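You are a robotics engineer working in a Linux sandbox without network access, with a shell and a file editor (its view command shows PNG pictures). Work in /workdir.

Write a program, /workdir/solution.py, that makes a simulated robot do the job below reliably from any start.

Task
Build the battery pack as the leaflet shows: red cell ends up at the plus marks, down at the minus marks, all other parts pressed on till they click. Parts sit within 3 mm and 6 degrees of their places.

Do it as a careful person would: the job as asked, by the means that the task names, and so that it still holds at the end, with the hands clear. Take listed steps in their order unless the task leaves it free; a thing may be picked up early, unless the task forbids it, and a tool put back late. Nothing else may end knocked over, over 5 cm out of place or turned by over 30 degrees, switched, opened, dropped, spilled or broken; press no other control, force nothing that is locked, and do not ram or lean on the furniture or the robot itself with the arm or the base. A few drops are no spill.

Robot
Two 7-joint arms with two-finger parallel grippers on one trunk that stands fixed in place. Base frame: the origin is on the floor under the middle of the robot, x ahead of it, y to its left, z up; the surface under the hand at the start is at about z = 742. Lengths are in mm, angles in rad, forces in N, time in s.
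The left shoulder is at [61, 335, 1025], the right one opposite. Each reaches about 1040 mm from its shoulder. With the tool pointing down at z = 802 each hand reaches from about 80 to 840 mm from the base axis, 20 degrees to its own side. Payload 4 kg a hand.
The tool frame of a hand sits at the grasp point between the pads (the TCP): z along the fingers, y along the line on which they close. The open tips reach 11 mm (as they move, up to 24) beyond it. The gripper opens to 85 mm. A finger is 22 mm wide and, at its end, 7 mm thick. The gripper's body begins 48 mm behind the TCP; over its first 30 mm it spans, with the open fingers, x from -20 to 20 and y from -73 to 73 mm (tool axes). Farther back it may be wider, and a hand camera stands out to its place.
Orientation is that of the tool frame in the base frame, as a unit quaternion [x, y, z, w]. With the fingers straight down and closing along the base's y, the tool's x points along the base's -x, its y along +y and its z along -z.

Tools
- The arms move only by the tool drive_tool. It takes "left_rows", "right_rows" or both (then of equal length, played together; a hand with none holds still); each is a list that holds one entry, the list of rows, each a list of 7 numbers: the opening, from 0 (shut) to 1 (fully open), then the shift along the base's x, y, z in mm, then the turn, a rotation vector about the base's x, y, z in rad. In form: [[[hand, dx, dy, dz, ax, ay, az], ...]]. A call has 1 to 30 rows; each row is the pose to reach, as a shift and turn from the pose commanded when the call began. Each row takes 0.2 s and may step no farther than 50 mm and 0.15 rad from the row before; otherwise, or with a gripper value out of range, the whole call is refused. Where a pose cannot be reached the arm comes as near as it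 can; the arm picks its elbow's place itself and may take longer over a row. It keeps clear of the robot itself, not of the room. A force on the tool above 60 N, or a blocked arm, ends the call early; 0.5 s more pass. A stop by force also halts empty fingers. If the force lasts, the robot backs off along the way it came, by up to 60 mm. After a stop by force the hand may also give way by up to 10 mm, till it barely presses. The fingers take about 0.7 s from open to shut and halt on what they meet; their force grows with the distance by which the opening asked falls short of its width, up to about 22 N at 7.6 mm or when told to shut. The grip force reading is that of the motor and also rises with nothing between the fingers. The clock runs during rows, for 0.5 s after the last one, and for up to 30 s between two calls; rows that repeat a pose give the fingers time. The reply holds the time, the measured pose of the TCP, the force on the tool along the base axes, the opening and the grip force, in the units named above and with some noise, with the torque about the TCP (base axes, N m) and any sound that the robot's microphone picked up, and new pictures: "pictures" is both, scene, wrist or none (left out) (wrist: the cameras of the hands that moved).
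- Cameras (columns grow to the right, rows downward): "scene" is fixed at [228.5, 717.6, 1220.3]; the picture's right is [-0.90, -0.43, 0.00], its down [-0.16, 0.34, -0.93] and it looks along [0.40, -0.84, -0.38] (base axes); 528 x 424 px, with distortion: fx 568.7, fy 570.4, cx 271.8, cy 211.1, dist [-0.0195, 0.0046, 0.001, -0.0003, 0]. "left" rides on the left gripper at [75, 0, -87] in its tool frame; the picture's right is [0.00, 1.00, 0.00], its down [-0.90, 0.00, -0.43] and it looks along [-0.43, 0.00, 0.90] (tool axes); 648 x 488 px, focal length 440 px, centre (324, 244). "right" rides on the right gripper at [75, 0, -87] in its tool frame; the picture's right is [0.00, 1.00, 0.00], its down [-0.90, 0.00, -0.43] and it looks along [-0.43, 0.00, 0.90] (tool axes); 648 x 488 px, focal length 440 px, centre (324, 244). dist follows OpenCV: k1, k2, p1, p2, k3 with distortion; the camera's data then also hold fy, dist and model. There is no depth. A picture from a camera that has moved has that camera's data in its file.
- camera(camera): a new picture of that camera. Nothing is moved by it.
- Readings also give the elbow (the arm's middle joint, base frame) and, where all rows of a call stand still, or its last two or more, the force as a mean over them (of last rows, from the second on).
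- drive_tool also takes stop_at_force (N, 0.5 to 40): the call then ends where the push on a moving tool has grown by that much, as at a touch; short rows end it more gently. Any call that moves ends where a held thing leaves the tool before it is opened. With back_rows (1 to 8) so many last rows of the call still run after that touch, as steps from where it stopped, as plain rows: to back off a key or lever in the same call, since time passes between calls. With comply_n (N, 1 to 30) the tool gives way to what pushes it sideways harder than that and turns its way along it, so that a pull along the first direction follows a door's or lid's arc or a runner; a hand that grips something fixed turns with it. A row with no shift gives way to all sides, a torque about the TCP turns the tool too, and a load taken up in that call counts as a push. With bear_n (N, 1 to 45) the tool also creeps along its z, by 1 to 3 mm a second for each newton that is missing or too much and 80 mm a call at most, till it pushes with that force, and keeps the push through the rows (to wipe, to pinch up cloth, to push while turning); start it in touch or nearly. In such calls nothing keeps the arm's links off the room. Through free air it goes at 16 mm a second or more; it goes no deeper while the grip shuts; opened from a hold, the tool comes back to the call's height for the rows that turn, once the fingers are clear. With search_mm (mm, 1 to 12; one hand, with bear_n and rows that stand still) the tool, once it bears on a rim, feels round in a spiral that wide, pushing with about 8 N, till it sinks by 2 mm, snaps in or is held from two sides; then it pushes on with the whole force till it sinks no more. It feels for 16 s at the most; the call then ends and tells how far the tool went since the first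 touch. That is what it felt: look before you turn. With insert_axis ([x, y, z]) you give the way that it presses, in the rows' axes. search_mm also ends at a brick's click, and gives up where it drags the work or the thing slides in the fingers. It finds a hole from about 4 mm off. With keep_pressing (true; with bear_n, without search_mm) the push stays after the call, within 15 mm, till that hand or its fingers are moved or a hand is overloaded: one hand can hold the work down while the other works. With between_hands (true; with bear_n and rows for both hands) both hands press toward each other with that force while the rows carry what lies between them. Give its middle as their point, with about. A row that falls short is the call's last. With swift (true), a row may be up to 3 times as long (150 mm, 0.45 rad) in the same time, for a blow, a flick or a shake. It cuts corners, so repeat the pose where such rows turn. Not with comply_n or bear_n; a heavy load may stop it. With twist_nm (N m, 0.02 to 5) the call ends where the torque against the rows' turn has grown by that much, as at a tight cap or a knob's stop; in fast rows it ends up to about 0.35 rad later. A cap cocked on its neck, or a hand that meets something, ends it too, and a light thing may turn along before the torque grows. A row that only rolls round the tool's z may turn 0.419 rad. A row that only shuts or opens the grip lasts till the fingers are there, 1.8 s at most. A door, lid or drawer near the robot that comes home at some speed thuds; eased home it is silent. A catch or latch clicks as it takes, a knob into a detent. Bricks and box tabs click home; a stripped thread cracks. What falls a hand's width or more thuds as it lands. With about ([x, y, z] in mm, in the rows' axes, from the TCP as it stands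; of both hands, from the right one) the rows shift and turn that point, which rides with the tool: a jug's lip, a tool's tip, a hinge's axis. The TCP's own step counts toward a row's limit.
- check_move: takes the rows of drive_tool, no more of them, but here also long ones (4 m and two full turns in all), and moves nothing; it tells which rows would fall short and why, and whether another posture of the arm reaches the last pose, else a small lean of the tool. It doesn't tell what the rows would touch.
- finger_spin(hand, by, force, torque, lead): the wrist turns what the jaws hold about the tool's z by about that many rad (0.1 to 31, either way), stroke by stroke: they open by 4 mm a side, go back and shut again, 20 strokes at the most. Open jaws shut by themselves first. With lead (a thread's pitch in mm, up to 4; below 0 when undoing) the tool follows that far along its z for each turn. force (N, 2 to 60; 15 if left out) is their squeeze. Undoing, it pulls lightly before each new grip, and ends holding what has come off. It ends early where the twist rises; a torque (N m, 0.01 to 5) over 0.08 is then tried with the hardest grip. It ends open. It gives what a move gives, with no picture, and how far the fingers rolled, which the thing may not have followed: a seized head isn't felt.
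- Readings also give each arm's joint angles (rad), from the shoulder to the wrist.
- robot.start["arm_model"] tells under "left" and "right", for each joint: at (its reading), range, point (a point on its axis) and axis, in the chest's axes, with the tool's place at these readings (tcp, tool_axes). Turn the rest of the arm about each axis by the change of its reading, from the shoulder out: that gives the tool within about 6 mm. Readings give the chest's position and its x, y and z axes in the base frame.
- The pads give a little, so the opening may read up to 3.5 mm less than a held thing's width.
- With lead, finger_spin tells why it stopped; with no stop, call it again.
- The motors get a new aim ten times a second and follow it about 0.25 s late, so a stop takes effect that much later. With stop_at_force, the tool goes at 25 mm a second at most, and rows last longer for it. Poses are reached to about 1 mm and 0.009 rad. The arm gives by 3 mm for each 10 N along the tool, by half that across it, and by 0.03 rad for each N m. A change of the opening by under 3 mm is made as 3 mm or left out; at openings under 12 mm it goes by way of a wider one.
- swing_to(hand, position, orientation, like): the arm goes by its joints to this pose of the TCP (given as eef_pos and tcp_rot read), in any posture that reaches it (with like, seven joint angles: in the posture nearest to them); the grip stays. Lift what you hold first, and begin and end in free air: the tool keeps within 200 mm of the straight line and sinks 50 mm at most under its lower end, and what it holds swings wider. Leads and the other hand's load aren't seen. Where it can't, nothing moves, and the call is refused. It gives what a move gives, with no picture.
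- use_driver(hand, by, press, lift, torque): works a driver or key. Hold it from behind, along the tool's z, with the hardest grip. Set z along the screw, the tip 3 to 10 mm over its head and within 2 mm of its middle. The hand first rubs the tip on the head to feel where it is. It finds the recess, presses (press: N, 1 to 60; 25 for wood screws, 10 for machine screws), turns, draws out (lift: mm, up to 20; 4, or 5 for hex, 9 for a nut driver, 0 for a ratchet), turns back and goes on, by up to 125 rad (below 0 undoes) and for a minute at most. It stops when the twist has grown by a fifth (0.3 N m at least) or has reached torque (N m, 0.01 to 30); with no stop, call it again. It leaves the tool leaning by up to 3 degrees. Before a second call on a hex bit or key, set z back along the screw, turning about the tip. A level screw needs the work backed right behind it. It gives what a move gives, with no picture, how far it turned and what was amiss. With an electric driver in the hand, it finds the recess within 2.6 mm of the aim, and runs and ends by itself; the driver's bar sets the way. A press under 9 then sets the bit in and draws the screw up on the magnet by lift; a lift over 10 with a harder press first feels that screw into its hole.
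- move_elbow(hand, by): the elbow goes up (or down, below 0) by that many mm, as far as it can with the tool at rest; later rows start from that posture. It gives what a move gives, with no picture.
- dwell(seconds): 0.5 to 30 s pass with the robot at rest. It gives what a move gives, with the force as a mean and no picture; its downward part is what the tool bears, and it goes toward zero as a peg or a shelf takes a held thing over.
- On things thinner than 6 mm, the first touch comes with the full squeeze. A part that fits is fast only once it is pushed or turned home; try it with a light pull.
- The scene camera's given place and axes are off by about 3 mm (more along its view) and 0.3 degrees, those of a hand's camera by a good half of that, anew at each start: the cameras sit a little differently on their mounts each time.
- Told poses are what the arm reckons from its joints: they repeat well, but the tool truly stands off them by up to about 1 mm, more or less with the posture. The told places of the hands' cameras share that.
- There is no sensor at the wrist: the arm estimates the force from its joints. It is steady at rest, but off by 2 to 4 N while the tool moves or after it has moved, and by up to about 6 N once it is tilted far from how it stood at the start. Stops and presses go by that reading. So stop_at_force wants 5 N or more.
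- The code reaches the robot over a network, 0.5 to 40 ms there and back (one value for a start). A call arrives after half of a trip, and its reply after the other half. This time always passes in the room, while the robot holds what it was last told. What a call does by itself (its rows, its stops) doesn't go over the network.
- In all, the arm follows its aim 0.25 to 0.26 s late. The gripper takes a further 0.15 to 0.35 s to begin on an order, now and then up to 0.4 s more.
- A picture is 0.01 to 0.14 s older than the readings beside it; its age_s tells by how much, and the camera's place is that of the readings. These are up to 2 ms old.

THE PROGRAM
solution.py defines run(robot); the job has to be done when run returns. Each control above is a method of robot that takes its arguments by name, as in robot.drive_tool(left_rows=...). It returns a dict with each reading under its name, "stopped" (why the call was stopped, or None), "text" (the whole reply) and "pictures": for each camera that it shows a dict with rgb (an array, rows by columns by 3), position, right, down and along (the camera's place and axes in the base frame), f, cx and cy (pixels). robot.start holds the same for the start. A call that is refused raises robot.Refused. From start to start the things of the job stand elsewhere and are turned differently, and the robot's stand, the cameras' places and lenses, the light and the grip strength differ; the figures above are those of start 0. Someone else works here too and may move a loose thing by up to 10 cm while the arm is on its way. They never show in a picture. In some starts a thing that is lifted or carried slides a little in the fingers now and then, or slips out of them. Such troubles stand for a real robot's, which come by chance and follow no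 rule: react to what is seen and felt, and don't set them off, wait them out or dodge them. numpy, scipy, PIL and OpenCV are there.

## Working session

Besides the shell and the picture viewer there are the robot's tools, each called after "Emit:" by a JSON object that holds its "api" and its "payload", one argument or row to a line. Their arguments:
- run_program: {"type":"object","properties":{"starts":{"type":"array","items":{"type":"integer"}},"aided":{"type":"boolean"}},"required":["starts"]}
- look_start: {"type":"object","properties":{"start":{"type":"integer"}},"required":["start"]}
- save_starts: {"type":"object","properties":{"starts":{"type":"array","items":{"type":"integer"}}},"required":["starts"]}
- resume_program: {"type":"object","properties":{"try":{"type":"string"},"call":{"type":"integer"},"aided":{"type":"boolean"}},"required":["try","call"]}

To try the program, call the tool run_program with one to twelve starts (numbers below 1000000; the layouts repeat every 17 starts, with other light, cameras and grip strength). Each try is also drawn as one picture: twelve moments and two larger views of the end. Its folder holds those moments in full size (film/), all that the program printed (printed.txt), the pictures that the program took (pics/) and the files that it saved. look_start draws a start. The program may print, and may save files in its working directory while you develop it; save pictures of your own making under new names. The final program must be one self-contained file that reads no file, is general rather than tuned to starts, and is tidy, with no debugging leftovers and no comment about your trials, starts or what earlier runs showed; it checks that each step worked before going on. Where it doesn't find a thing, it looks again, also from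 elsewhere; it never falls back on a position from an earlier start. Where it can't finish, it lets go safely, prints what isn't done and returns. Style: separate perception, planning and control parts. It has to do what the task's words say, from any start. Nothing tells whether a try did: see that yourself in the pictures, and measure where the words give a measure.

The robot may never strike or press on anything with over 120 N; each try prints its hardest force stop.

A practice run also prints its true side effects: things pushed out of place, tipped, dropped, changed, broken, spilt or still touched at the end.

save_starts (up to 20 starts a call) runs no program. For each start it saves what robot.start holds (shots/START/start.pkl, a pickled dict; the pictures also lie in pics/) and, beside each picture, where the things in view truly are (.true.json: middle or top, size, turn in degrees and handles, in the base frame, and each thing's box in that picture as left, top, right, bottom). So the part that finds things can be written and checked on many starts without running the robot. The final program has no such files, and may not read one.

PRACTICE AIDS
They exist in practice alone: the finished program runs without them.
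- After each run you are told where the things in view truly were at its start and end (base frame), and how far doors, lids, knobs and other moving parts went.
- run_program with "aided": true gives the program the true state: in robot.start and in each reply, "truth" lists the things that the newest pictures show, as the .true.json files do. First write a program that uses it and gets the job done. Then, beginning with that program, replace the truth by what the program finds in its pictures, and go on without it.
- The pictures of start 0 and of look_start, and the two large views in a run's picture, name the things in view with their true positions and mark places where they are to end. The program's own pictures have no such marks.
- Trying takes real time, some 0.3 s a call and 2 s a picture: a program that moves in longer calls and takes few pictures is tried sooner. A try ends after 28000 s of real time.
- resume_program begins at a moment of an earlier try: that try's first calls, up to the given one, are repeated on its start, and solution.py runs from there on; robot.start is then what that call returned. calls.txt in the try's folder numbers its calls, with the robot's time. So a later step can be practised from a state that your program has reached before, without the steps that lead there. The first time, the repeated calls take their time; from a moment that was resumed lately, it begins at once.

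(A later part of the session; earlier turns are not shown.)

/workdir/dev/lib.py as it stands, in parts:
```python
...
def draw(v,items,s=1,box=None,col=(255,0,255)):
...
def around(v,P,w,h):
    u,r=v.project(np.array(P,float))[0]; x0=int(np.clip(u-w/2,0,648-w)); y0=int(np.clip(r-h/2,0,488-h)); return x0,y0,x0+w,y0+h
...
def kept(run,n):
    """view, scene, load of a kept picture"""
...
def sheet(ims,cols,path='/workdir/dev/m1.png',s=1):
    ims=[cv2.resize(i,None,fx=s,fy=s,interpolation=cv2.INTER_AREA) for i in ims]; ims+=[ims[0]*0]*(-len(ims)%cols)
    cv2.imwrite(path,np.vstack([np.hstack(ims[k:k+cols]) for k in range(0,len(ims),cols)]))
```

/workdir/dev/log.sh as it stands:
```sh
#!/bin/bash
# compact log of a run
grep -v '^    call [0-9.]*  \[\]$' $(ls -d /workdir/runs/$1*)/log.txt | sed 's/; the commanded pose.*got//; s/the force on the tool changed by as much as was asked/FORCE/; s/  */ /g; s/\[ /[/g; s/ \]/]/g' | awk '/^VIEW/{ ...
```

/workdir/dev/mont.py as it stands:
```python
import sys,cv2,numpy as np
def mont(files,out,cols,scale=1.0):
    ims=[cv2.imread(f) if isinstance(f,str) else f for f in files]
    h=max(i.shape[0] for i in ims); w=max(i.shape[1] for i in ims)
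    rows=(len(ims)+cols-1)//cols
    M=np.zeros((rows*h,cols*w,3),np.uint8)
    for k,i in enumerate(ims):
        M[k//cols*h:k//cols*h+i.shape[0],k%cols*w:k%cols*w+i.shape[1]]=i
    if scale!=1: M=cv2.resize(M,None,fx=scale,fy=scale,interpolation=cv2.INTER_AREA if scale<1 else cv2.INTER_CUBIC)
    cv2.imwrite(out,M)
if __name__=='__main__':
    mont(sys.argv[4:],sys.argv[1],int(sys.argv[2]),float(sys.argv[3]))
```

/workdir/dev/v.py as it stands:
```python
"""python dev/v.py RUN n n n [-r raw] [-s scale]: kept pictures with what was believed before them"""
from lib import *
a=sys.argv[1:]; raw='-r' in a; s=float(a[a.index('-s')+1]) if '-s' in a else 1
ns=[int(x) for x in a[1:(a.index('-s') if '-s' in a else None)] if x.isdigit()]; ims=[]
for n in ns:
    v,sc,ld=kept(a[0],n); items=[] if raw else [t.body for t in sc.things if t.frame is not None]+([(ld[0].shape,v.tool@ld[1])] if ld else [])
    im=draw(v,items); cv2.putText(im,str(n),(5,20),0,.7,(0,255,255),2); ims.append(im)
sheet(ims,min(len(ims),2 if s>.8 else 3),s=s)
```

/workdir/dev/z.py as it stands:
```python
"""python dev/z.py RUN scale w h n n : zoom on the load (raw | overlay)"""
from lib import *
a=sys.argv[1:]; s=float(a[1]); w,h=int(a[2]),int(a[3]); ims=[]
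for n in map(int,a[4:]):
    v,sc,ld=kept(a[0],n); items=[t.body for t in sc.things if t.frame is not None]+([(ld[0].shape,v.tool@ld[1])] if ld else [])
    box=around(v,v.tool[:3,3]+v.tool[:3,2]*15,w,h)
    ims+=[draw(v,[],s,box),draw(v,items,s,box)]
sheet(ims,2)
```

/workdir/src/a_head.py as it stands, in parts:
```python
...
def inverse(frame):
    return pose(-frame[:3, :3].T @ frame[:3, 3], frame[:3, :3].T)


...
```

```bash
cd /workdir && ls runs | tail -20 && for s in 1 2 3 5 6 8; do echo "=== $s"; dev/log.sh 022_start$s | awk '/PLAN the fuse/{p=1} p' | cut -c1-200 | head -40; done
```

```text
013_start14
013_start15
013_start16
013_start9
014_start0
015_start0
016_start0
017_start0
018_start0
019_start0
020_start0
021_start0
022_start1
022_start2
022_start3
022_start5
022_start6
022_start8
023_start8
024_start8
=== 1
PLAN the fuse [426. -311. 745.] right table 32.2
V55 track fuse [-1.5 -0.9 -0.] [-0. 0. 0.1] found 0.86 len 362
grip 28.8 servo [-0.8 0.2 -0.1] [-0.3 -0.5 1.4]
V56 in hand fuse [-0.1 -0.2 -1.2] [-0. 1.2 0.] found 0.64 len 481
 call 480.2 stopped in row 12 (right hand): FORCE []
set down [0.2 0.1 0.9] [-0.1 -0.9 1.4]
PLAN the fuse [420. 0. 745.] right seats 17.1
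V57 track fuse [0.5 -0.3 -0.] [0. 0. 0.7] found 0.85 len 332
grip 30.8 servo [-0.2 0.2 0.] [2.1 -1.3 -0.2]
V58 in hand fuse [1.3 -0.1 0.6] [-0. -1.3 0.1] found 0.68 len 528
track base [1.4 2.3 -0.1] [1. 0.3 0.3] found 0.50 len 2735
V59 in hand fuse [0.7 0.1 -1.5] [-0. 1.6 0.] found 0.84 len 540
track base [0.3 0.1 0.4] [0.2 0. 0.6] found 0.67 len 1995
lag [0.3 0.2] now [0.3 0.6 13.3]
 call 516.4 stopped in row 16 (right hand): FORCE []
ended [0.7 0.2 3.9] [-3.1 -2.4 0.3] clicks 6
 call 520.3 ['heard: snap']
no stop [-11.1 -8.8 23.] [1.3 0.5 16.6]
pushed [1.6 0.8 -1.] [-0.2 -3.1 0.8] clicks 7
V60 track base [-0.2 0.5 -0.4] [-0.2 -0.1 -0.7] found 0.47 len 2690
confirm fuse [-0.7 -2.5 0.4] [0.2 6. 0.6] found 0.96 len 276
REFUSED [1.019 0.74 0.026 1.74 1.351 0.627 1.011] [-0. -0.2 -0. 1.86 -0. 1.48 1.92]
=== 2
PLAN the fuse [618. -445. 747.] right table 32.9
V60 track fuse [-1.3 2.6 0.] [0. -0. 0.] found 0.99 len 332
grip 28.8 servo [0.1 0.5 0.] [0. -0.1 1.6]
V61 in hand fuse [-1.2 0.6 -0.3] [-0. -0.3 0.1] found 0.89 len 479
 call 572.3 stopped in row 10 (right hand): FORCE []
set down [-0.1 -0.4 0.3] [-0.4 0.5 1.6]
PLAN the fuse [444. -256. 745.] left seats 17.2
V62 track fuse [-0.6 0.1 -0.] [-0. 0. 0.2] found 0.91 len 332
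grip 30.1 servo [0.3 0.4 0.7] [-0.1 4.6 2.2]
V63 in hand fuse [-11.6 -0.2 13.3] [0. -11.9 -0.] found 0.49 len 455
track base [3.5 1.7 0.5] [0.6 0.1 0.6] found 0.47 len 2635
TROUBLE the fuse has slid too far in the fingers
V64 in hand fuse [5.7 0.1 -3.9] [-0. 3.3 0.] found 0.68 len 437
 call 620.6 stopped in row 17 (left hand): FORCE []
set down [0.1 0. -3.6] [-1.2 4.4 2.3]
PLAN the fuse [444. -248. 745.] left seats 17.0
V65 track fuse [1. 2. -0.] [-0. 0. 0.2] found 0.93 len 332
grip 30.7 servo [0.1 0. 0.2] [-1.5 4.7 1.7]
V66 in hand fuse [-3.3 0.1 2.7] [0.1 -1.5 -0.1] found 0.73 len 442
track base [-0.7 -0.4 -0.2] [-0.1 -0. -0.3] found 0.49 len 2550
V67 in hand fuse [-0.2 0. 0.6] [0. 0.9 -0.] found 0.81 len 443
track base [0.5 -0.1 0.2] [0.3 -0.1 0.4] found 0.57 len 1865
lag [0.6 -0.8] now [1.2 -1. 12.6]
lag [-0.6 0.3] now [-0.8 -0. 13.3]
 call 653.0 stopped in row 19 (left hand): FORCE []
ended [2.4 0.6 3.] [2. -1.5 -0.1] clicks 6
 call 656.9 ['heard: snap']
no stop [-5.3 6. 21.5] [2.4 0.1 16.1]
pushed [1.6 0.5 -1.4] [4.1 -0.1 0.6] clicks 7
V68 track base [-0.4 0.2 -0.2] [-0.3 0.1 -0.2] found 0.38 len 2680
confirm fuse [-0.1 -1.6 0.2] [-0.1 3. 0.5] found 0.99 len 266
=== 3
PLAN the fuse [361. -207. 745.] right table 32.1
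V55 track fuse [1.2 0.1 0.] [0. 0. -0.] found 0.84 len 362
grip 29.3 servo [0.4 -0.2 0.1] [0.5 1.1 -0.1]
V56 in hand fuse [-0.8 0.5 -0.6] [-0. 0.6 0.1] found 0.72 len 465
 call 494.7 stopped in row 11 (right hand): FORCE []
set down [0. 0.2 0.6] [-2.7 0.5 0.1]
PLAN the fuse [420. 112. 745.] right seats 16.9
V57 track fuse [-0.5 -0.9 -0.] [0. 0. -0.1] found 0.89 len 328
grip 30.8 servo [-0.1 -0.1 0.2] [-1. 1.7 1.2]
V58 in hand fuse [1.9 0.3 0.8] [-0. 1.9 0.] found 0.72 len 509
track base [-2.7 1.9 -0.5] [0.7 -0.1 0.1] found 0.54 len 2525
V59 in hand fuse [-0.1 -0.1 -0.5] [-0.1 -2.3 0.1] found 0.78 len 520
track base [0.7 0.3 0.2] [0.1 0.1 0.5] found 0.66 len 1845
lag [-0.2 -0.2] now [0.4 -0.1 13.5]
 call 530.2 stopped in row 16 (right hand): FORCE []
ended [0.7 -0. 3.3] [-0.5 1.8 1.6] clicks 6
 call 534.1 ['heard: snap']
no stop [-5.7 -5.4 23.8] [1.4 0. 13.9]
pushed [1.7 -0.2 -3.8] [-0.6 -0.6 3.3] clicks 7
V60 track base [-0.6 -0. -0.1] [-0.1 -0. -0.6] found 0.55 len 2605
confirm fuse [-0.3 -1. 0.1] [0.7 1.7 0.5] found 1.00 len 266
=== 5
PLAN the fuse [573. -247. 747.] right table 33.3
V59 track fuse [0.1 -1.5 0.] [0. -0. -0.5] found 0.67 len 382
grip 28.8 servo [0.2 -0.1 -0.2] [0.4 -0.1 -0.7]
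V60 in hand fuse [-0.2 -0.4 1.4] [-0. -12.5 0.] found 0.69 len 475
 call 483.8 stopped in row 13 (right hand): FORCE []
set down [0. -0.4 0.1] [1.3 0.9 0.6]
PLAN the fuse [632. -144. 747.] right seats 16.2
V61 track fuse [0.2 -0.1 -0.] [0. -0. -0.1] found 0.75 len 334
grip 31.0 servo [-0.3 0.1 -0.1] [-2.1 -1.3 -0.5]
V62 in hand fuse [1.8 -0.1 0.1] [0.1 2.6 -0.1] found 0.68 len 539
track base [-1.9 1.2 -0.1] [0.9 0.1 -0.4] found 0.46 len 2615
V63 in hand fuse [0.3 -0.1 -0.] [0. 0.9 -0.] found 0.68 len 530
track base [1.1 0.2 0.1] [0.3 -0.1 0.7] found 0.50 len 1900
lag [0.3 0.2] now [-0.4 0.3 13.]
 call 520.1 stopped in row 15 (right hand): FORCE []
ended [-0.4 0.4 2.7] [2.1 -2.6 -2.1] clicks 6
 call 523.8 ['heard: snap']
no stop [-2.1 -8.6 22.8] [0.5 0.7 14.8]
pushed [1.5 0.8 -2.5] [3.5 -1.1 -0.7] clicks 7
V64 track base [-0.9 -0.4 -0.2] [-0.3 0. -0.6] found 0.43 len 2555
confirm fuse [-0.8 -1.1 -0.3] [0.2 -0.9 1.] found 1.00 len 280
=== 6
PLAN the fuse [568. -202. 747.] right seats 16.7
V58 track fuse [-1.2 2.1 -0.] [0. 0. 0.] found 0.99 len 336
grip 30.8 servo [-0.3 0.2 -0.4] [0.7 0.4 0.1]
REFUSED [0.716 0.719 0.04 1.805 1.025 0.88 -2.299] [1.3 0.77 0. 1.4 0.87 1.23 0.97]
V59 in hand fuse [2.9 0.4 0.1] [0. 4.5 0.] found 0.73 len 526
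track base [3. -1.3 0.6] [1. 0.2 -0.1] found 0.64 len 2920
V60 in hand fuse [-0.1 0. 0.4] [0. -0.9 -0.] found 0.74 len 522
track base [0.5 -0.8 -0.5] [-0.2 -0.4 -0.7] found 0.40 len 1920
lag [0.2 0.5] now [0.2 0.6 13.]
 call 528.6 stopped in row 10 (right hand): FORCE []
ended [0.2 1.2 11.1] [0.2 1.7 1.] clicks 6
V61 in hand fuse [0.9 -0.2 -1.9] [0.1 0.8 -0.1] found 0.65 len 535
track base [1.1 -0.6 0.2] [-0. 0. 0.5] found 0.54 len 1890
lag [0.2 0.5] now [-0.1 0.3 12.7]
 call 533.6 stopped in row 9 (right hand): FORCE []
ended [-0.4 1. 11.5] [-0.1 1. 1.8] clicks 6
V62 in hand fuse [0.1 -0.2 0.4] [0. 1.3 -0.1] found 0.73 len 540
track base [-1.3 0.9 -0.6] [-0.3 0.1 -0.1] found 0.38 len 1990
lag [-0.2 0.3] now [0.4 0.5 12.5]
 call 538.5 stopped in row 9 (right hand): FORCE []
ended [0.2 0.4 12.4] [-0.3 1.2 1.1] clicks 6
V63 in hand fuse [-1. 0.1 1.1] [0. -1.2 -0.] found 0.73 len 523
track base [0.9 -0.5 0.5] [0.4 -0.2 -0.2] found 0.38 len 1890
lag [-0.3 0.3] now [0.1 0.4 12.9]
 call 543.5 stopped in row 9 (right hand): FORCE []
ended [-0.3 1. 11.2] [-0.1 2.7 1.4] clicks 6
TROUBLE the fuse would not go in
V64 in hand fuse [-2.1 -1. 0.4] [0.1 -0.9 -0.1] found 0.76 len 525
 call 560.2 stopped in row 14 (right hand): FORCE []
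set down [-0.1 -0.5 -0.7] [-1.1 2.8 0.1]
PLAN the fuse [624. 48. 747.] right seats 17.7
V65 track fuse [0.2 0.7 0.2] [0.1 -0. -0.2] found 0.98 len 394
grip 30.8 servo [0.2 0.2 0.5] [-0.5 1.8 -1.3]
V66 in hand fuse [0.9 -0.3 2.4] [0. 8.3 -0.1] found 0.97 len 397
track base [-3.4 1.9 -0.2] [-0.1 0.4 -0.] found 0.67 len 2200
V67 in hand fuse [-3.8 0. -2.4] [0. -9.7 -0.1] found 0.97 len 316
track base [0.5 0.4 0.1] [-0.1 -0.2 -0.2] found 0.58 len 1645
lag [0.4 -0.] now [1. 0.6 13.5]
lag [-0.6 -0.6] now [-0.6 -0.9 12.8]
lag [0. 0.3] now [0.1 0.8 13.2]
=== 8
PLAN the fuse [496. -360. 746.] right table 33.1
V63 track fuse [-0.1 -0.2 0.1] [-0. 0. 0.] found 0.87 len 362
grip 29.1 servo [0.1 0.2 0.] [-0.1 0.3 0.7]
V64 in hand fuse [-1. -0.1 -0.8] [-0. 0.4 0.] found 0.63 len 521
 call 659.6 stopped in row 11 (right hand): FORCE []
set down [0.1 -0.2 0.5] [-0.2 0.3 2.1]
PLAN the fuse [360. 72. 745.] left seats 17.9
V65 track fuse [-2.7 0.3 -0.] [0. 0. 0.2] found 0.88 len 332
grip 28.8 servo [-0.1 -0. 0.4] [-2.2 -2. 0.4]
V66 in hand fuse [-2. 0.2 0.8] [0.1 3.1 -0.] found 0.80 len 450
track base [1.1 1. -0.3] [0.9 0.2 -0.5] found 0.47 len 2640
V67 in hand fuse [1.7 0.2 -2.4] [0.1 3.7 -0.1] found 0.85 len 458
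track base [1.6 0.4 0.1] [0.1 0. 1.1] found 0.53 len 1840
lag [-0.1 -0.1] now [-0.2 0.3 12.9]
 call 697.5 stopped in row 10 (left hand): FORCE []
ended [-1.3 -0.2 9.4] [-2.2 0.9 0.2] clicks 6
V68 in hand fuse [-0.1 -0.1 1.] [0. 3.3 -0.] found 0.63 len 457
track base [-1.4 0.6 -0.4] [-0.2 -0. -0.2] found 0.44 len 1865
lag [-0.2 -0.2] now [-0.7 0. 13.5]
 call 703.6 stopped in row 14 (left hand): FORCE []
ended [0.4 -1. 6.] [2.4 0.4 0.5] clicks 6
 call 707.9 stopped in row 19 (left hand): FORCE []
pushed [1.6 -0.9 2.4] [1.3 0.5 -0.9] clicks 6
 call 727.9 stopped in row 27 (left hand): FORCE []
pressed [5.1 0.2 1.8] [-0.3 -0.8 1.] clicks 6
V69 track base [-2. -0.5 0.3] [0.1 -0.2 -0.6] found 0.79 len 2165
confirm fuse [0.2 -0. 0.] [-0.5 1.4 -0.6] found 0.99 len 210
V70 V71 track base [-0.2 -0.7 0.2] [-0.2 0.3 0.] found 0.82 len 5080
track rack [0. -1.3 0.] [0.1 -0.3 -0.] found 0.74 len 2898
found fuse [573. -24. 758.] up [0. -0. 1.]
TROUBLE no hand can bring it to its place
TROUBLE no hand can bring it to its place
TROUBLE no hand can bring it to its place
TROUBLE no hand can bring it to its place
TROUBLE no hand can bring it to its place
TROUBLE no hand can bring it to its place
TROUBLE no hand can bring it to its place
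TROUBLE no hand can bring it to its place
TROUBLE no hand can bring it to its place
TROUBLE no hand can bring it to its place
```

```bash
cd /workdir && python dev/z.py 022_start6 2.2 300 220 60 61 63 && cp dev/m1.png dev/m2.png && python dev/v.py 022_start6 59 60 66 67
```

```text
(no output)
```

View /workdir/dev/m1.png

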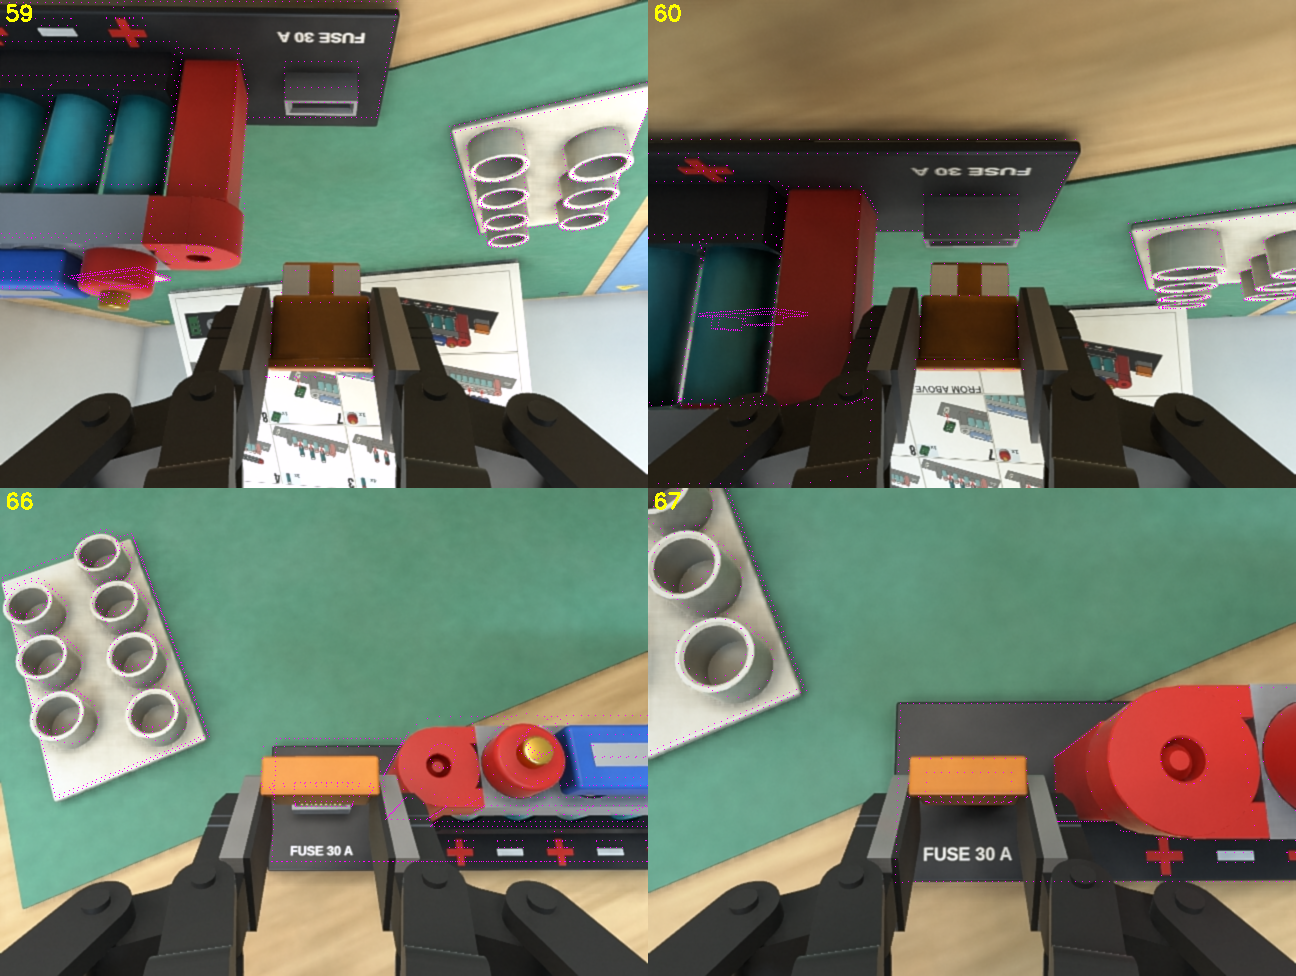

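View /workdir/dev/m2.png

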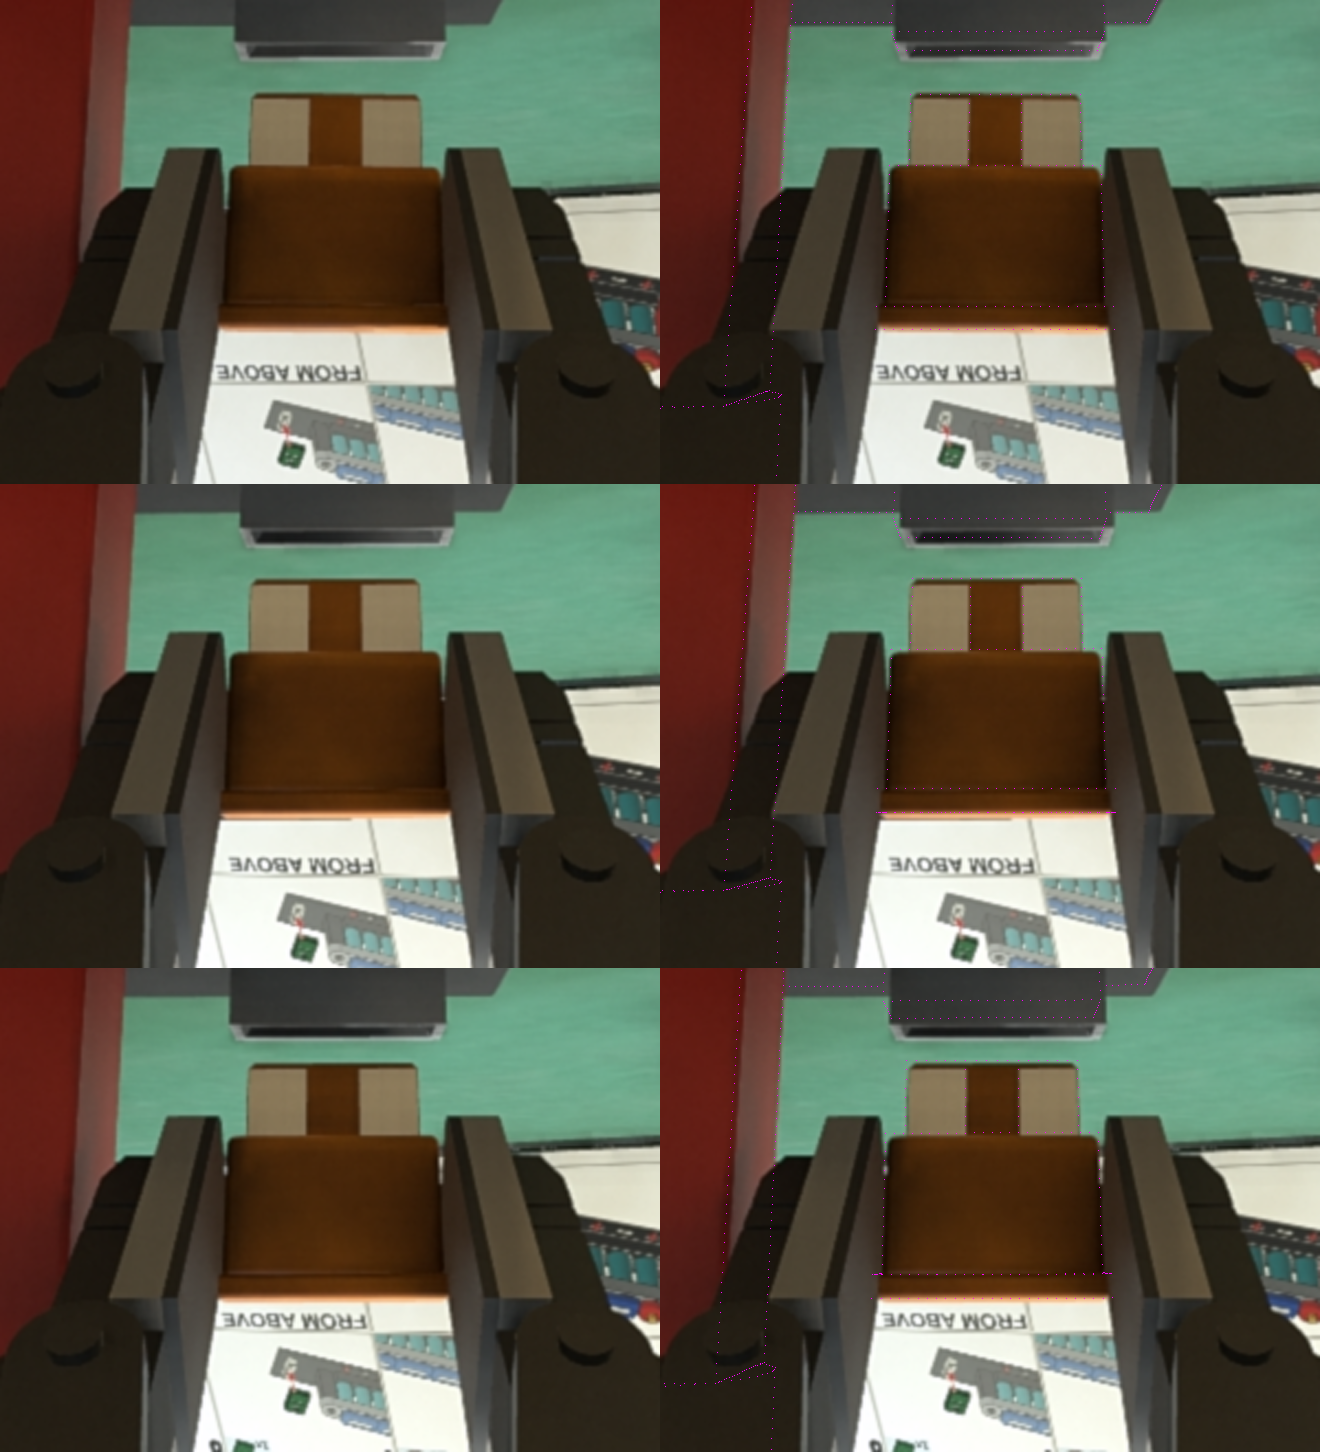

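```bash
cd /workdir && ls runs/022_start8 | grep -v view | head -20; for s in 1 2 3 5 6 8; do echo == $s; grep -ihE "fuse|base" runs/022_start$s/*.txt runs/022_start$s/*.json 2>/dev/null | grep -vE "^(track|in hand|PLAN|confirm|found|dig|TROUBLE)" | cut -c1-260 | head -6; done
```

```text
calls.txt
film
film.png
log.txt
pics
printed.txt
solution.py
== 1
REFUSED [1.019 0.74  0.026 1.74  1.351 0.627 1.011] [-0.   -0.2  -0.    1.86 -0.    1.48  1.92]
== 2
== 3
== 5
== 6
REFUSED [ 0.716  0.719  0.04   1.805  1.025  0.88  -2.299] [1.3  0.77 0.   1.4  0.87 1.23 0.97]
== 8
REFUSED [ 0.443  0.979  0.009  0.824  0.073  1.159 -0.421] [1.31 0.9  0.   0.83 0.27 1.29 1.75]
REFUSED [0.88  0.937 0.017 0.831 0.155 1.222 0.667] [1.31 0.9  0.   0.83 0.27 1.29 1.75]
REFUSED [0.88  0.937 0.017 0.831 0.155 1.222 0.667] [1.09 0.92 0.01 0.83 0.21 1.26 1.21]
REFUSED [ 0.981  0.93  -0.007  0.824  0.199  1.25   0.932] [1.09 0.92 0.01 0.83 0.21 1.26 1.21]
Stopped: the fuse could not be fitted: no hand can bring it to its place. Not fitted: the fuse.
```

```bash
cd /workdir && cat > dev/f1.py <<'E'
from lib import *
ims=[]
for s,ns in {1:(55,57,60),2:(60,65,68),3:(55,57,60),5:(59,61,64),6:(58,65,68),8:(63,65,69)}.items():
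    for n in ns:
        v,sc,ld=kept(f'022_start{s}',n); f=sc.all('fuse')[0]
        P=f.middle if n!=ns[-1] else (sc.base.frame@SEATS[-1].frame)[:3,3]+(0,0,16)
        im=draw(v,[],2,around(v,P,130,110)); cv2.putText(im,f'{s}/{n}',(5,20),0,.7,(0,255,255),2); ims.append(im)
sheet(ims,6)
E
python dev/f1.py
```

```text
(no output)
```

View /workdir/dev/m1.png

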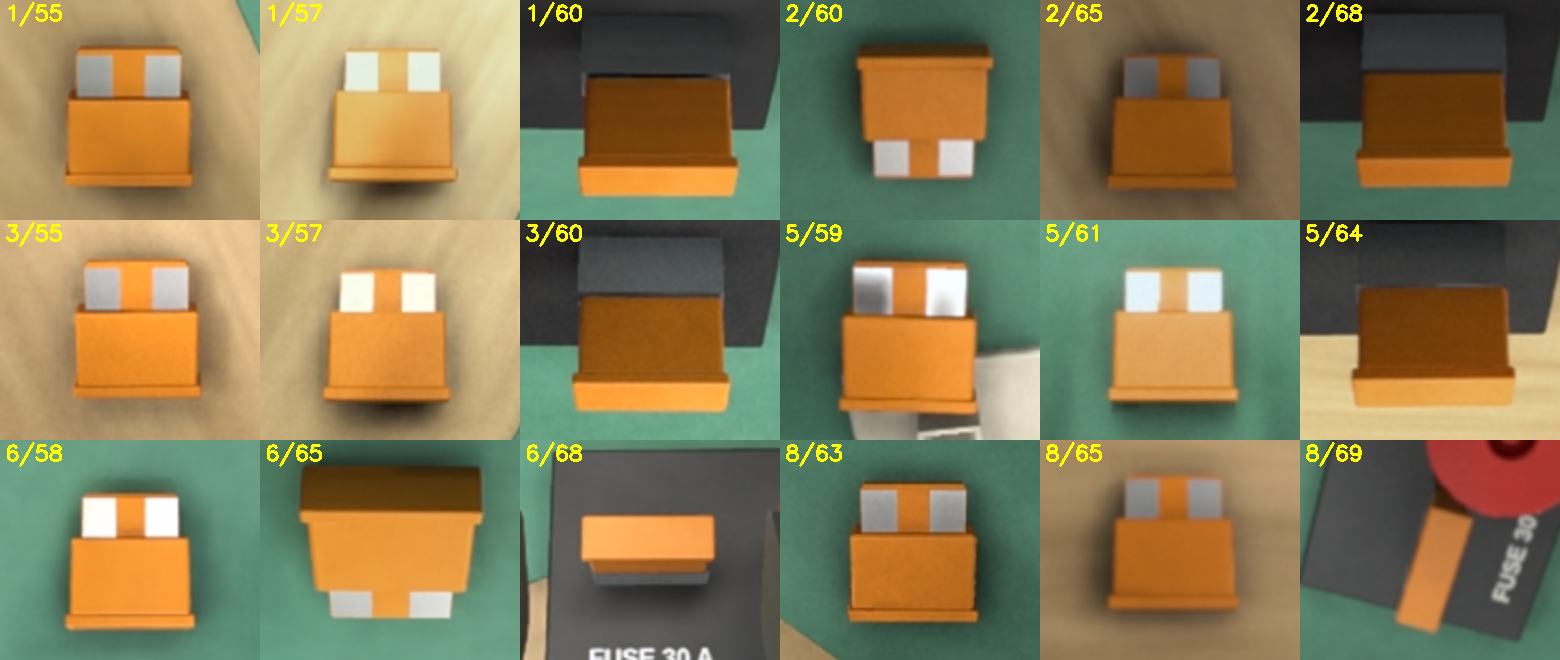

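```bash
cd /workdir && cat > dev/f1.py <<'E'
from lib import *
for s,n in {1:59,2:67,3:59,5:63,6:67,8:68}.items():
    v,sc,ld=kept(f'022_start{s}',n)
    T=inverse(sc.base.frame)@v.tool
    print(s,'tool z in base',T[:3,2],'tool x',T[:3,0],'load in tool',ld[1][:3,3], 'fuse z in tool',ld[1][:3,2], np.degrees(np.arctan2(ld[1][0,2],-ld[1][2,2])))
E
python dev/f1.py; cat runs/023_start8/printed.txt | cut -c1-200 | head -40;  cat runs/024_start8/printed.txt | cut -c1-200 | head -60
```

```text
1 tool z in base [ 0.    0.69 -0.73] tool x [ 0.   -0.73 -0.69] load in tool [ 8.22 -0.07 35.99] fuse z in tool [-0.69 -0.   -0.72] -43.671213020418435
2 tool z in base [-0.    0.69 -0.73] tool x [-0.01 -0.73 -0.69] load in tool [ 3.62  0.14 38.35] fuse z in tool [-0.69  0.   -0.73] -43.45797998767429
3 tool z in base [-0.    0.73 -0.68] tool x [ 0.   -0.68 -0.73] load in tool [ 8.85  0.26 36.5 ] fuse z in tool [-0.73 -0.   -0.68] -46.903017235678185
5 tool z in base [-0.    0.74 -0.68] tool x [-0.   -0.68 -0.74] load in tool [ 8.9  -0.14 35.49] fuse z in tool [-0.74  0.   -0.67] -47.57241309334566
6 tool z in base [ 0.   0.6 -0.8] tool x [0.  0.8 0.6] load in tool [-5.66 -0.29 38.01] fuse z in tool [ 0.6 -0.  -0.8] 36.710024209638384
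8 tool z in base [ 0.    0.79 -0.62] tool x [-0.   -0.62 -0.79] load in tool [ 6.38  0.46 34.16] fuse z in tool [-0.79  0.   -0.62] -51.74073261459352
left 723.1 [569.6, -20.0, 819.9] [0.797, -0.604, -0.003, -0.001] [-0.1, -1.0, -0.3] [0.09, 0.2, -0.03]  False [([570.0, -172.0, 783.0], -90.0, 0), ([569.0, -21.0, 767.0], 90.0, 3)]
10 725.6 [571.7, -20.1, 806.2] [0.797, -0.604, 0.0, -0.002] [-1.0, 1.1, 9.7] [0.07, 0.16, -0.05]  False [([570.0, -172.0, 783.0], -90.0, 0), ([570.0, -21.0, 766.0], 90.0, 2)]
20 728.2 [572.6, -20.1, 805.9] [0.797, -0.604, 0.001, -0.004] [-2.9, 3.3, 20.0] [0.1, 0.24, -0.11]  False [([570.0, -172.0, 783.0], -90.0, 0), ([571.0, -21.0, 766.0], 90.0, 3)]
28 730.7 [573.1, -20.1, 805.7] [0.797, -0.604, 0.002, -0.005] [-3.9, 4.9, 28.3] [0.21, 0.31, -0.11]  False [([570.0, -172.0, 783.0], -90.0, 0), ([571.0, -21.0, 766.0], 90.0, 4)]
36 733.2 [574.3, -20.5, 805.8] [0.797, -0.604, 0.001, -0.006] [-6.3, 6.8, 37.0] [0.36, 0.4, -0.13]  False [([570.0, -172.0, 783.0], -90.0, 0), ([572.0, -22.0, 766.0], 90.0, 6)]
44 735.8 [575.3, -20.6, 805.4] [0.797, -0.604, 0.003, -0.007] [-6.8, 8.0, 43.6] [0.45, 0.44, -0.14]  False [([570.0, -173.0, 783.0], -90.0, 0), ([572.0, -22.0, 766.0], 90.0, 7)]
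[ -0.7  -0.6 -10. ] [568.8, -20.8, 809.5] [0.4, -0.9, 1.0]  False [([569.0, -21.0, 767.0], 3)]
[ -0.6  -0.5 -12.5] [568.7, -20.4, 807.4] [0.3, -0.4, 1.4]  False [([569.0, -21.0, 767.0], 3)]
[ -0.5  -0.7 -15. ] [569.6, -20.9, 807.1] [0.0, -0.2, 4.0]  False [([570.0, -21.0, 767.0], 1)]
[ -1.1  -0.5 -17.5] [570.0, -20.9, 807.0] [-0.3, 0.7, 8.1]  False [([570.0, -21.0, 767.0], 1)]
[ -2.1  -0.2 -20. ] [569.7, -20.6, 806.2] [0.0, 0.6, 10.1]  False [([570.0, -21.0, 766.0], 1)]
[ -2.9  -0.1 -22.5] [569.7, -20.6, 806.1] [0.0, 1.8, 13.6]  False [([570.0, -21.0, 766.0], 0)]
[ -3.6   0.1 -25. ] [569.6, -20.5, 806.0] [0.2, 1.5, 16.1]  False [([570.0, -21.0, 766.0], 0)]
[ -4.2   0.1 -27.5] [569.7, -20.6, 805.8] [-0.4, 3.1, 20.5]  False [([570.0, -21.0, 766.0], 0)]
[ -5.    0.4 -30. ] [569.6, -20.6, 805.8] [-0.3, 2.7, 22.9]  False [([570.0, -21.0, 766.0], 0)]
[ -5.6   0.7 -32.5] [569.6, -20.6, 805.7] [-0.4, 2.5, 25.2]  False [([570.0, -21.0, 766.0], 0)]
[ -6.3   1.  -35. ] [569.6, -20.7, 805.6] [-0.8, 4.3, 29.6]  False [([570.0, -21.0, 766.0], 0)]
[ -7.    1.5 -37.5] [569.5, -20.6, 805.6] [-0.8, 4.1, 32.3]  False [([570.0, -21.0, 766.0], 0)]
[ -7.7   1.9 -40. ] [569.4, -20.6, 805.5] [-0.8, 3.9, 36.1]  False [([570.0, -22.0, 766.0], 0)]
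```

```bash
cd /workdir && tail -60 solution.py | cut -c1-220; sed -n 312,326p runs/022_start8/calls.txt | cut -c1-200
```

```text
import numpy as np, pickle
def run(robot):
    h='left'
    def show(tag,r):
        t=[(x['centre'],x['tilt']) for x in r.get('truth') or [] if 'blade' in x['name']]
        print(tag,r[h+'_eef_pos'],r[h+'_contact_force'],(r['stopped'] or '')[:30],'snap' in r['text'],t)
    r=robot.start; target=np.array([568.8,-20.6]); tot=np.zeros(3)
    for k in range(13):
        F=np.array(r[h+'_contact_force']); e=target-np.array(r[h+'_eef_pos'][:2])
        d=np.r_[0.8*e+0.1*F[:2],-10 if k==0 else -2.5]; tot+=d
        r=robot.drive_tool(**{h+'_rows':[[[0,*d.tolist(),0,0,0]]*2]},pictures='wrist'); show(tot.round(1),r)
        if 'snap' in r['text'] or F[2]>40: break
312 698.4 s drive_tool
313 698.4 s camera
314 700.3 s drive_tool
315 703.6 s drive_tool
316 707.9 s drive_tool
317 709.3 s drive_tool
318 711.0 s drive_tool
319 712.5 s drive_tool
320 718.4 s swing_to
321 722.0 s drive_tool
322 727.9 s drive_tool
323 729.6 s drive_tool
324 731.3 s drive_tool
325 731.4 s camera
326 735.9 s swing_to
```

```bash
cd /workdir && cat > solution.py <<'E'
import numpy as np
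from scipy.spatial.transform import Rotation as R
def run(robot):
    h='left'
    def show(tag,r):
        t=[(x['centre'],x['tilt']) for x in r.get('truth') or [] if 'blade' in x['name']]
        print(tag,r[h+'_eef_pos'],r[h+'_width'],r[h+'_contact_force'],(r['stopped'] or '')[:30],'snap' in r['text'],t)
    def go(o,d,rot=(0,0,0),n=2,**k):
        rows=[[o,*(np.array(d)*(i+1)/n).tolist(),*(np.array(rot)*(i+1)/n).tolist()] for i in range(n)]
        return robot.drive_tool(**{h+'_rows':[rows+rows[-1:]]},pictures='wrist',**k)
    r=robot.start; show('start',r)
    cur=R.from_quat(r[h+'_tcp_rot']); print(cur.as_matrix().round(2))
    want=R.from_matrix(np.array([[0,1,0],[1,0,0],[0,0,-1.]]))
    if cur.as_matrix()[1,0]<0: want=R.from_matrix(np.array([[0,-1,0],[-1,0,0],[0,0,-1.]]))
    rot=(want*cur.inv()).as_rotvec(); print(rot)
    r=go(0.3,np.array([568.8,-20.6,830])-r[h+'_eef_pos'],rot,n=6); show('over',r)
    r=go(0.3,np.array([568.8,-20.6,792])-r[h+'_eef_pos'],n=4,stop_at_force=8); show('down',r)
    r=go(0,(0,0,0)); show('grip',r)
    for k in range(5):
        r=go(0,(0,0,2)); show('up',r)
    target=np.array(r[h+'_eef_pos'][:2])
    for k in range(13):
        F=np.array(r[h+'_contact_force']); e=target-np.array(r[h+'_eef_pos'][:2])
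        r=go(0,np.r_[0.8*e+0.1*F[:2],-2.5],n=1); show('push',r)
        if 'snap' in r['text'] or F[2]>28: break
E
```

```text
(no output)
```

Emit:
{"api": "resume_program", "payload": {
  "try": "022_start8",
  "call": 321,
  "aided": true
}}

```text
start 8: the program ran to its end; ended at 747 s after 21 calls; force stops 0; side effects: pack fuse is still touched; picture: runs/025_start8/film.png
truly, at the start (base frame, mm): battery pack base middle [568.0, -172.0, 783.0], turned -90.0 degrees; teal battery cell middle [496.0, 7.0, 777.0], turned -129.0 degrees; teal battery cell middle [561.0, 64.0, 781.0], turned -92.0 degrees; teal battery cell middle [601.0, 63.0, 781.0], turned -92.0 degrees; teal battery cell middle [700.0, 47.0, 766.0], turned -125.0 degrees; teal battery cell middle [543.0, 113.0, 781.0], turned -92.0 degrees; teal battery cell middle [583.0, 111.0, 781.0], turned -92.0 degrees; teal battery cell middle [713.0, 105.0, 752.0], turned 85.0 degrees; upper cell holder middle [371.0, -83.0, 750.0], turned -4.0 degrees; blue cell link middle [682.0, -496.0, 753.0], turned 24.0 degrees; blue cell link middle [404.0, -212.0, 751.0], turned -168.0 degrees; blue cell link middle [521.0, -438.0, 753.0], turned 57.0 degrees; red terminal cap middle [411.0, -384.0, 754.0], turned -4.0 degrees; green protection module middle [637.0, -428.0, 752.0], turned 47.0 degrees; orange blade fuse middle [496.0, -359.0, 747.0], turned -50.0 degrees; cell rack middle [582.0, 87.0, 752.0], turned -2.0 degrees
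truly, at the end (base frame, mm): battery pack base middle [570.0, -172.0, 783.0], turned -90.0 degrees; teal battery cell middle [570.0, -93.0, 782.0], turned -71.0 degrees; teal battery cell middle [570.0, -145.0, 782.0], turned -108.0 degrees; teal battery cell middle [570.0, -172.0, 782.0], turned -99.0 degrees; teal battery cell middle [569.0, -250.0, 782.0], turned -162.0 degrees; teal battery cell middle [570.0, -119.0, 782.0], turned -144.0 degrees; teal battery cell middle [570.0, -224.0, 782.0], turned -118.0 degrees; teal battery cell middle [569.0, -197.0, 782.0], turned -56.0 degrees; upper cell holder middle [570.0, -171.0, 818.0], turned -90.0 degrees; blue cell link middle [570.0, -236.0, 829.0], turned 90.0 degrees; blue cell link middle [570.0, -184.0, 829.0], turned -90.0 degrees; blue cell link middle [570.0, -132.0, 829.0], turned 90.0 degrees; red terminal cap middle [570.0, -93.0, 833.0], turned 28.0 degrees; green protection module middle [570.0, -329.0, 763.0], turned -90.0 degrees; orange blade fuse middle [570.0, -22.0, 766.0], turned 90.0 degrees; cell rack middle [582.0, 87.0, 752.0], turned -2.0 degrees
start [569.6, -20.0, 819.9] 0.0 [-0.1, -1.0, -0.3]  False [([569.0, -21.0, 767.0], 3)]
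[[ 0.27 -0.96 -0.  ]
 [-0.96 -0.27  0.01]
 [-0.01  0.   -1.  ]]
[-0.00567447 -0.00283724 -0.27379328]
over [568.6, -20.6, 830.0] 26.0 [-0.4, 0.2, 0.6]  False [([569.0, -21.0, 767.0], 3)]
down [568.6, -20.8, 792.1] 26.0 [-0.2, 0.6, -0.1]  False [([569.0, -21.0, 767.0], 3)]
grip [568.7, -20.8, 792.3] 10.4 [0.1, 0.6, 0.3]  False [([569.0, -21.0, 767.0], 2)]
up [568.3, -20.8, 792.4] 10.4 [-0.2, 0.1, -3.9]  False [([569.0, -21.0, 767.0], 2)]
up [568.6, -20.9, 794.2] 10.4 [-0.4, -0.4, -3.8]  False [([569.0, -21.0, 769.0], 2)]
up [569.0, -20.7, 797.2] 10.4 [-0.5, -0.4, -3.7]  False [([569.0, -21.0, 772.0], 2)]
up [569.0, -21.0, 798.9] 10.4 [-0.1, -0.2, -4.1]  False [([569.0, -21.0, 774.0], 2)]
up [568.8, -21.0, 800.9] 10.4 [-0.1, -0.2, -4.2]  False [([569.0, -21.0, 776.0], 2)]
push [568.9, -20.9, 798.2] 10.4 [0.0, 0.4, -4.1]  False [([569.0, -21.0, 773.0], 2)]
push [568.9, -20.7, 795.8] 10.4 [0.0, 0.6, -4.2]  False [([569.0, -21.0, 771.0], 2)]
push [568.7, -20.6, 793.9] 10.4 [0.5, 0.5, -4.6]  False [([569.0, -21.0, 769.0], 2)]
push [569.5, -20.6, 791.9] 10.4 [0.3, 1.8, -3.2]  False [([570.0, -21.0, 767.0], 2)]
push [569.4, -20.6, 791.9] 10.4 [0.1, 2.9, -0.1]  False [([570.0, -21.0, 767.0], 2)]
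push [569.5, -20.6, 791.9] 10.4 [-1.1, 4.0, 4.2]  False [([570.0, -21.0, 767.0], 2)]
push [569.4, -20.6, 791.9] 10.4 [0.0, 4.1, 6.6]  False [([570.0, -21.0, 767.0], 2)]
push [569.4, -21.2, 791.6] 10.4 [-1.0, 4.8, 10.0]  False [([570.0, -21.0, 766.0], 2)]
push [569.3, -21.1, 791.4] 10.4 [0.1, 3.8, 12.6]  False [([570.0, -21.0, 766.0], 2)]
push [569.5, -21.1, 791.3] 10.1 [-0.6, 4.3, 15.4]  False [([570.0, -21.0, 766.0], 1)]
push [569.5, -21.1, 791.3] 10.1 [-0.7, 4.1, 18.0]  False [([570.0, -21.0, 766.0], 1)]
push [569.6, -21.1, 791.1] 10.1 [-0.3, 4.7, 21.8]  False [([570.0, -22.0, 766.0], 1)]
push [569.5, -21.2, 791.1] 10.1 [-0.1, 4.2, 24.1]  False [([570.0, -22.0, 766.0], 1)]
```

```bash
cd /workdir && cat > solution.py <<'E'
import numpy as np
from scipy.spatial.transform import Rotation as R
def run(robot):
    h='left'
    def show(tag,r):
        t=[(x['centre'],x['tilt'],x.get('turn',x.get('yaw'))) for x in r.get('truth') or [] if 'blade' in x['name']]
        print(tag,r[h+'_eef_pos'],r[h+'_contact_force'],(r['stopped'] or '')[:30],'snap' in r['text'],t)
    def go(o,d,rot=(0,0,0),n=2,**k):
        rows=[[o,*(np.array(d)*(i+1)/n).tolist(),*(np.array(rot)*(i+1)/n).tolist()] for i in range(n)]
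        return robot.drive_tool(**{h+'_rows':[rows+rows[-1:]]},pictures='wrist',**k)
    r=robot.start
    cur=R.from_quat(r[h+'_tcp_rot'])
    want=R.from_matrix(np.array([[0,-1,0],[-1,0,0],[0,0,-1.]]))
    rot=(want*cur.inv()).as_rotvec()
    r=go(0.3,np.array([568.8,-20.6,830])-r[h+'_eef_pos'],rot,n=6)
    r=go(0.3,np.array([568.8,-20.6,792])-r[h+'_eef_pos'],n=4,stop_at_force=8)
    r=go(0,(0,0,0)); show('grip',r); print(r['left_joint angles'])
    def push(r):
        target=np.array([569.3,-20.9])
        for k in range(11):
            F=np.array(r[h+'_contact_force']); e=target-np.array(r[h+'_eef_pos'][:2])
            r=go(0,np.r_[0.8*e+0.1*F[:2],-3.5],n=1); show('push',r)
            if 'snap' in r['text']: return None
            if F[2]>18: break
        return r
    r=go(0,(0,0,70),n=5); show('up',r)
    r=go(0,(0,0,-58),n=5); show('down',r)
    r=push(r)
    if r:
        r=go(0,(0,0,20),n=3); r=go(0,np.array([569.3,-20.9,900])-r[h+'_eef_pos'],n=5); show('up',r)
        r=go(0,(0,0,0),(0,0,np.pi if r['left_joint angles'][6]>0 else -np.pi),n=24); show('turned',r); print(r['left_joint angles'])
        r=go(0,np.array([569.3,-20.9,804])-r[h+'_eef_pos'],n=10,stop_at_force=8); show('down',r)
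        push(r)
E
```

```text
(no output)
```

Emit:
{"api": "resume_program", "payload": {
  "try": "022_start8",
  "call": 321,
  "aided": true
}}

```text
start 8: the program ran to its end; ended at 761 s after 26 calls; force stops 0; side effects: pack fuse is still touched; picture: runs/026_start8/film.png
truly, at the start (base frame, mm): battery pack base middle [568.0, -172.0, 783.0], turned -90.0 degrees; teal battery cell middle [496.0, 7.0, 777.0], turned -129.0 degrees; teal battery cell middle [561.0, 64.0, 781.0], turned -92.0 degrees; teal battery cell middle [601.0, 63.0, 781.0], turned -92.0 degrees; teal battery cell middle [700.0, 47.0, 766.0], turned -125.0 degrees; teal battery cell middle [543.0, 113.0, 781.0], turned -92.0 degrees; teal battery cell middle [583.0, 111.0, 781.0], turned -92.0 degrees; teal battery cell middle [713.0, 105.0, 752.0], turned 85.0 degrees; upper cell holder middle [371.0, -83.0, 750.0], turned -4.0 degrees; blue cell link middle [682.0, -496.0, 753.0], turned 24.0 degrees; blue cell link middle [404.0, -212.0, 751.0], turned -168.0 degrees; blue cell link middle [521.0, -438.0, 753.0], turned 57.0 degrees; red terminal cap middle [411.0, -384.0, 754.0], turned -4.0 degrees; green protection module middle [637.0, -428.0, 752.0], turned 47.0 degrees; orange blade fuse middle [496.0, -359.0, 747.0], turned -50.0 degrees; cell rack middle [582.0, 87.0, 752.0], turned -2.0 degrees
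truly, at the end (base frame, mm): battery pack base middle [569.0, -162.0, 783.0], turned -89.0 degrees; teal battery cell middle [568.0, -83.0, 781.0], turned -80.0 degrees; teal battery cell middle [570.0, -239.0, 782.0], turned -161.0 degrees; teal battery cell middle [570.0, -213.0, 782.0], turned -118.0 degrees; upper cell holder middle [569.0, -161.0, 818.0], turned -89.0 degrees; blue cell link middle [569.0, -122.0, 828.0], turned 91.0 degrees; red terminal cap middle [568.0, -83.0, 832.0], turned 25.0 degrees; green protection module middle [571.0, -320.0, 764.0], turned -89.0 degrees; orange blade fuse middle [570.0, -21.0, 775.0], turned -90.0 degrees; cell rack middle [582.0, 87.0, 752.0], turned -2.0 degrees; white spacer bar middle [533.0, 236.0, 754.0], turned -93.0 degrees; leaflet middle [827.0, -145.0, 875.0], turned -87.0 degrees; purple resistor plug middle [648.0, 266.0, 757.0], turned -90.0 degrees; white spacer bar middle [533.0, 282.0, 754.0], turned -91.0 degrees; fuse stand middle [673.0, -327.0, 750.0], turned 0.0 degrees; white spacer bar middle [533.0, 328.0, 754.0], turned -89.0 degrees
grip [568.7, -20.8, 792.3] [0.2, 0.5, 0.3]  False [([569.0, -21.0, 767.0], 2, 90.0)]
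[0.562, 0.974, -0.087, 1.136, 0.086, 1.031, 0.918]
up [568.9, -21.1, 861.9] [0.6, -2.8, -4.5]  False [([569.0, -21.0, 837.0], 2, 90.0)]
down [569.8, -17.8, 803.5] [0.1, 2.4, -3.9]  False [([570.0, -18.0, 778.0], 2, 90.0)]
push [569.3, -20.6, 799.9] [0.1, 2.9, -3.6]  False [([570.0, -21.0, 775.0], 2, 90.0)]
push [568.7, -20.5, 796.3] [-0.1, 2.5, -3.3]  False [([569.0, -21.0, 771.0], 2, 90.0)]
push [569.2, -20.6, 794.7] [-1.3, 3.4, -0.2]  False [([570.0, -21.0, 769.0], 2, 90.0)]
push [569.4, -20.7, 794.7] [-2.4, 5.1, 4.5]  False [([570.0, -21.0, 769.0], 1, 90.0)]
push [569.7, -20.8, 794.5] [-3.1, 5.6, 9.8]  False [([570.0, -21.0, 769.0], 1, 90.0)]
push [569.9, -20.5, 792.3] [-2.9, 5.2, 10.5]  False [([570.0, -21.0, 767.0], 1, 90.0)]
push [569.8, -20.8, 791.3] [-2.5, 5.5, 13.3]  False [([570.0, -21.0, 766.0], 1, 90.0)]
push [569.8, -20.7, 791.2] [-3.0, 5.6, 17.9]  False [([570.0, -21.0, 766.0], 1, 90.0)]
push [570.0, -20.8, 791.1] [-4.4, 6.6, 22.4]  False [([570.0, -21.0, 766.0], 0, 90.0)]
push [570.0, -20.7, 791.0] [-4.2, 6.0, 27.4]  False [([570.0, -21.0, 766.0], 0, 90.0)]
up [568.0, -20.3, 898.5] [0.0, 0.1, 0.5]  False [([568.0, -21.0, 873.0], 1, 90.0)]
turned [567.3, -20.1, 897.1] [0.6, 0.8, -0.1]  False [([567.0, -20.0, 872.0], 0, -90.0)]
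[0.855, 0.902, 0.604, 1.03, -0.473, 1.342, -1.897]
down [569.5, -20.9, 804.7] [-0.7, 0.2, -0.1]  False [([569.0, -20.0, 780.0], 0, -90.0)]
push [568.9, -21.9, 801.2] [-0.3, -0.2, -0.2]  False [([569.0, -21.0, 776.0], 0, -90.0)]
push [569.8, -21.2, 800.4] [-1.6, -0.7, 4.0]  False [([570.0, -21.0, 775.0], 1, -90.0)]
push [569.8, -21.2, 800.4] [-2.5, 0.8, 8.6]  False [([570.0, -21.0, 775.0], 1, -90.0)]
push [570.0, -21.1, 800.3] [-3.2, 1.2, 14.1]  False [([570.0, -21.0, 775.0], 1, -90.0)]
push [569.9, -21.1, 800.3] [-3.0, 1.8, 17.9]  False [([570.0, -21.0, 775.0], 1, -90.0)]
push [570.0, -21.0, 800.3] [-3.0, 1.8, 23.4]  False [([570.0, -21.0, 775.0], 1, -90.0)]
push [570.0, -21.0, 800.2] [-3.7, 3.3, 27.7]  False [([570.0, -21.0, 775.0], 1, -90.0)]
```

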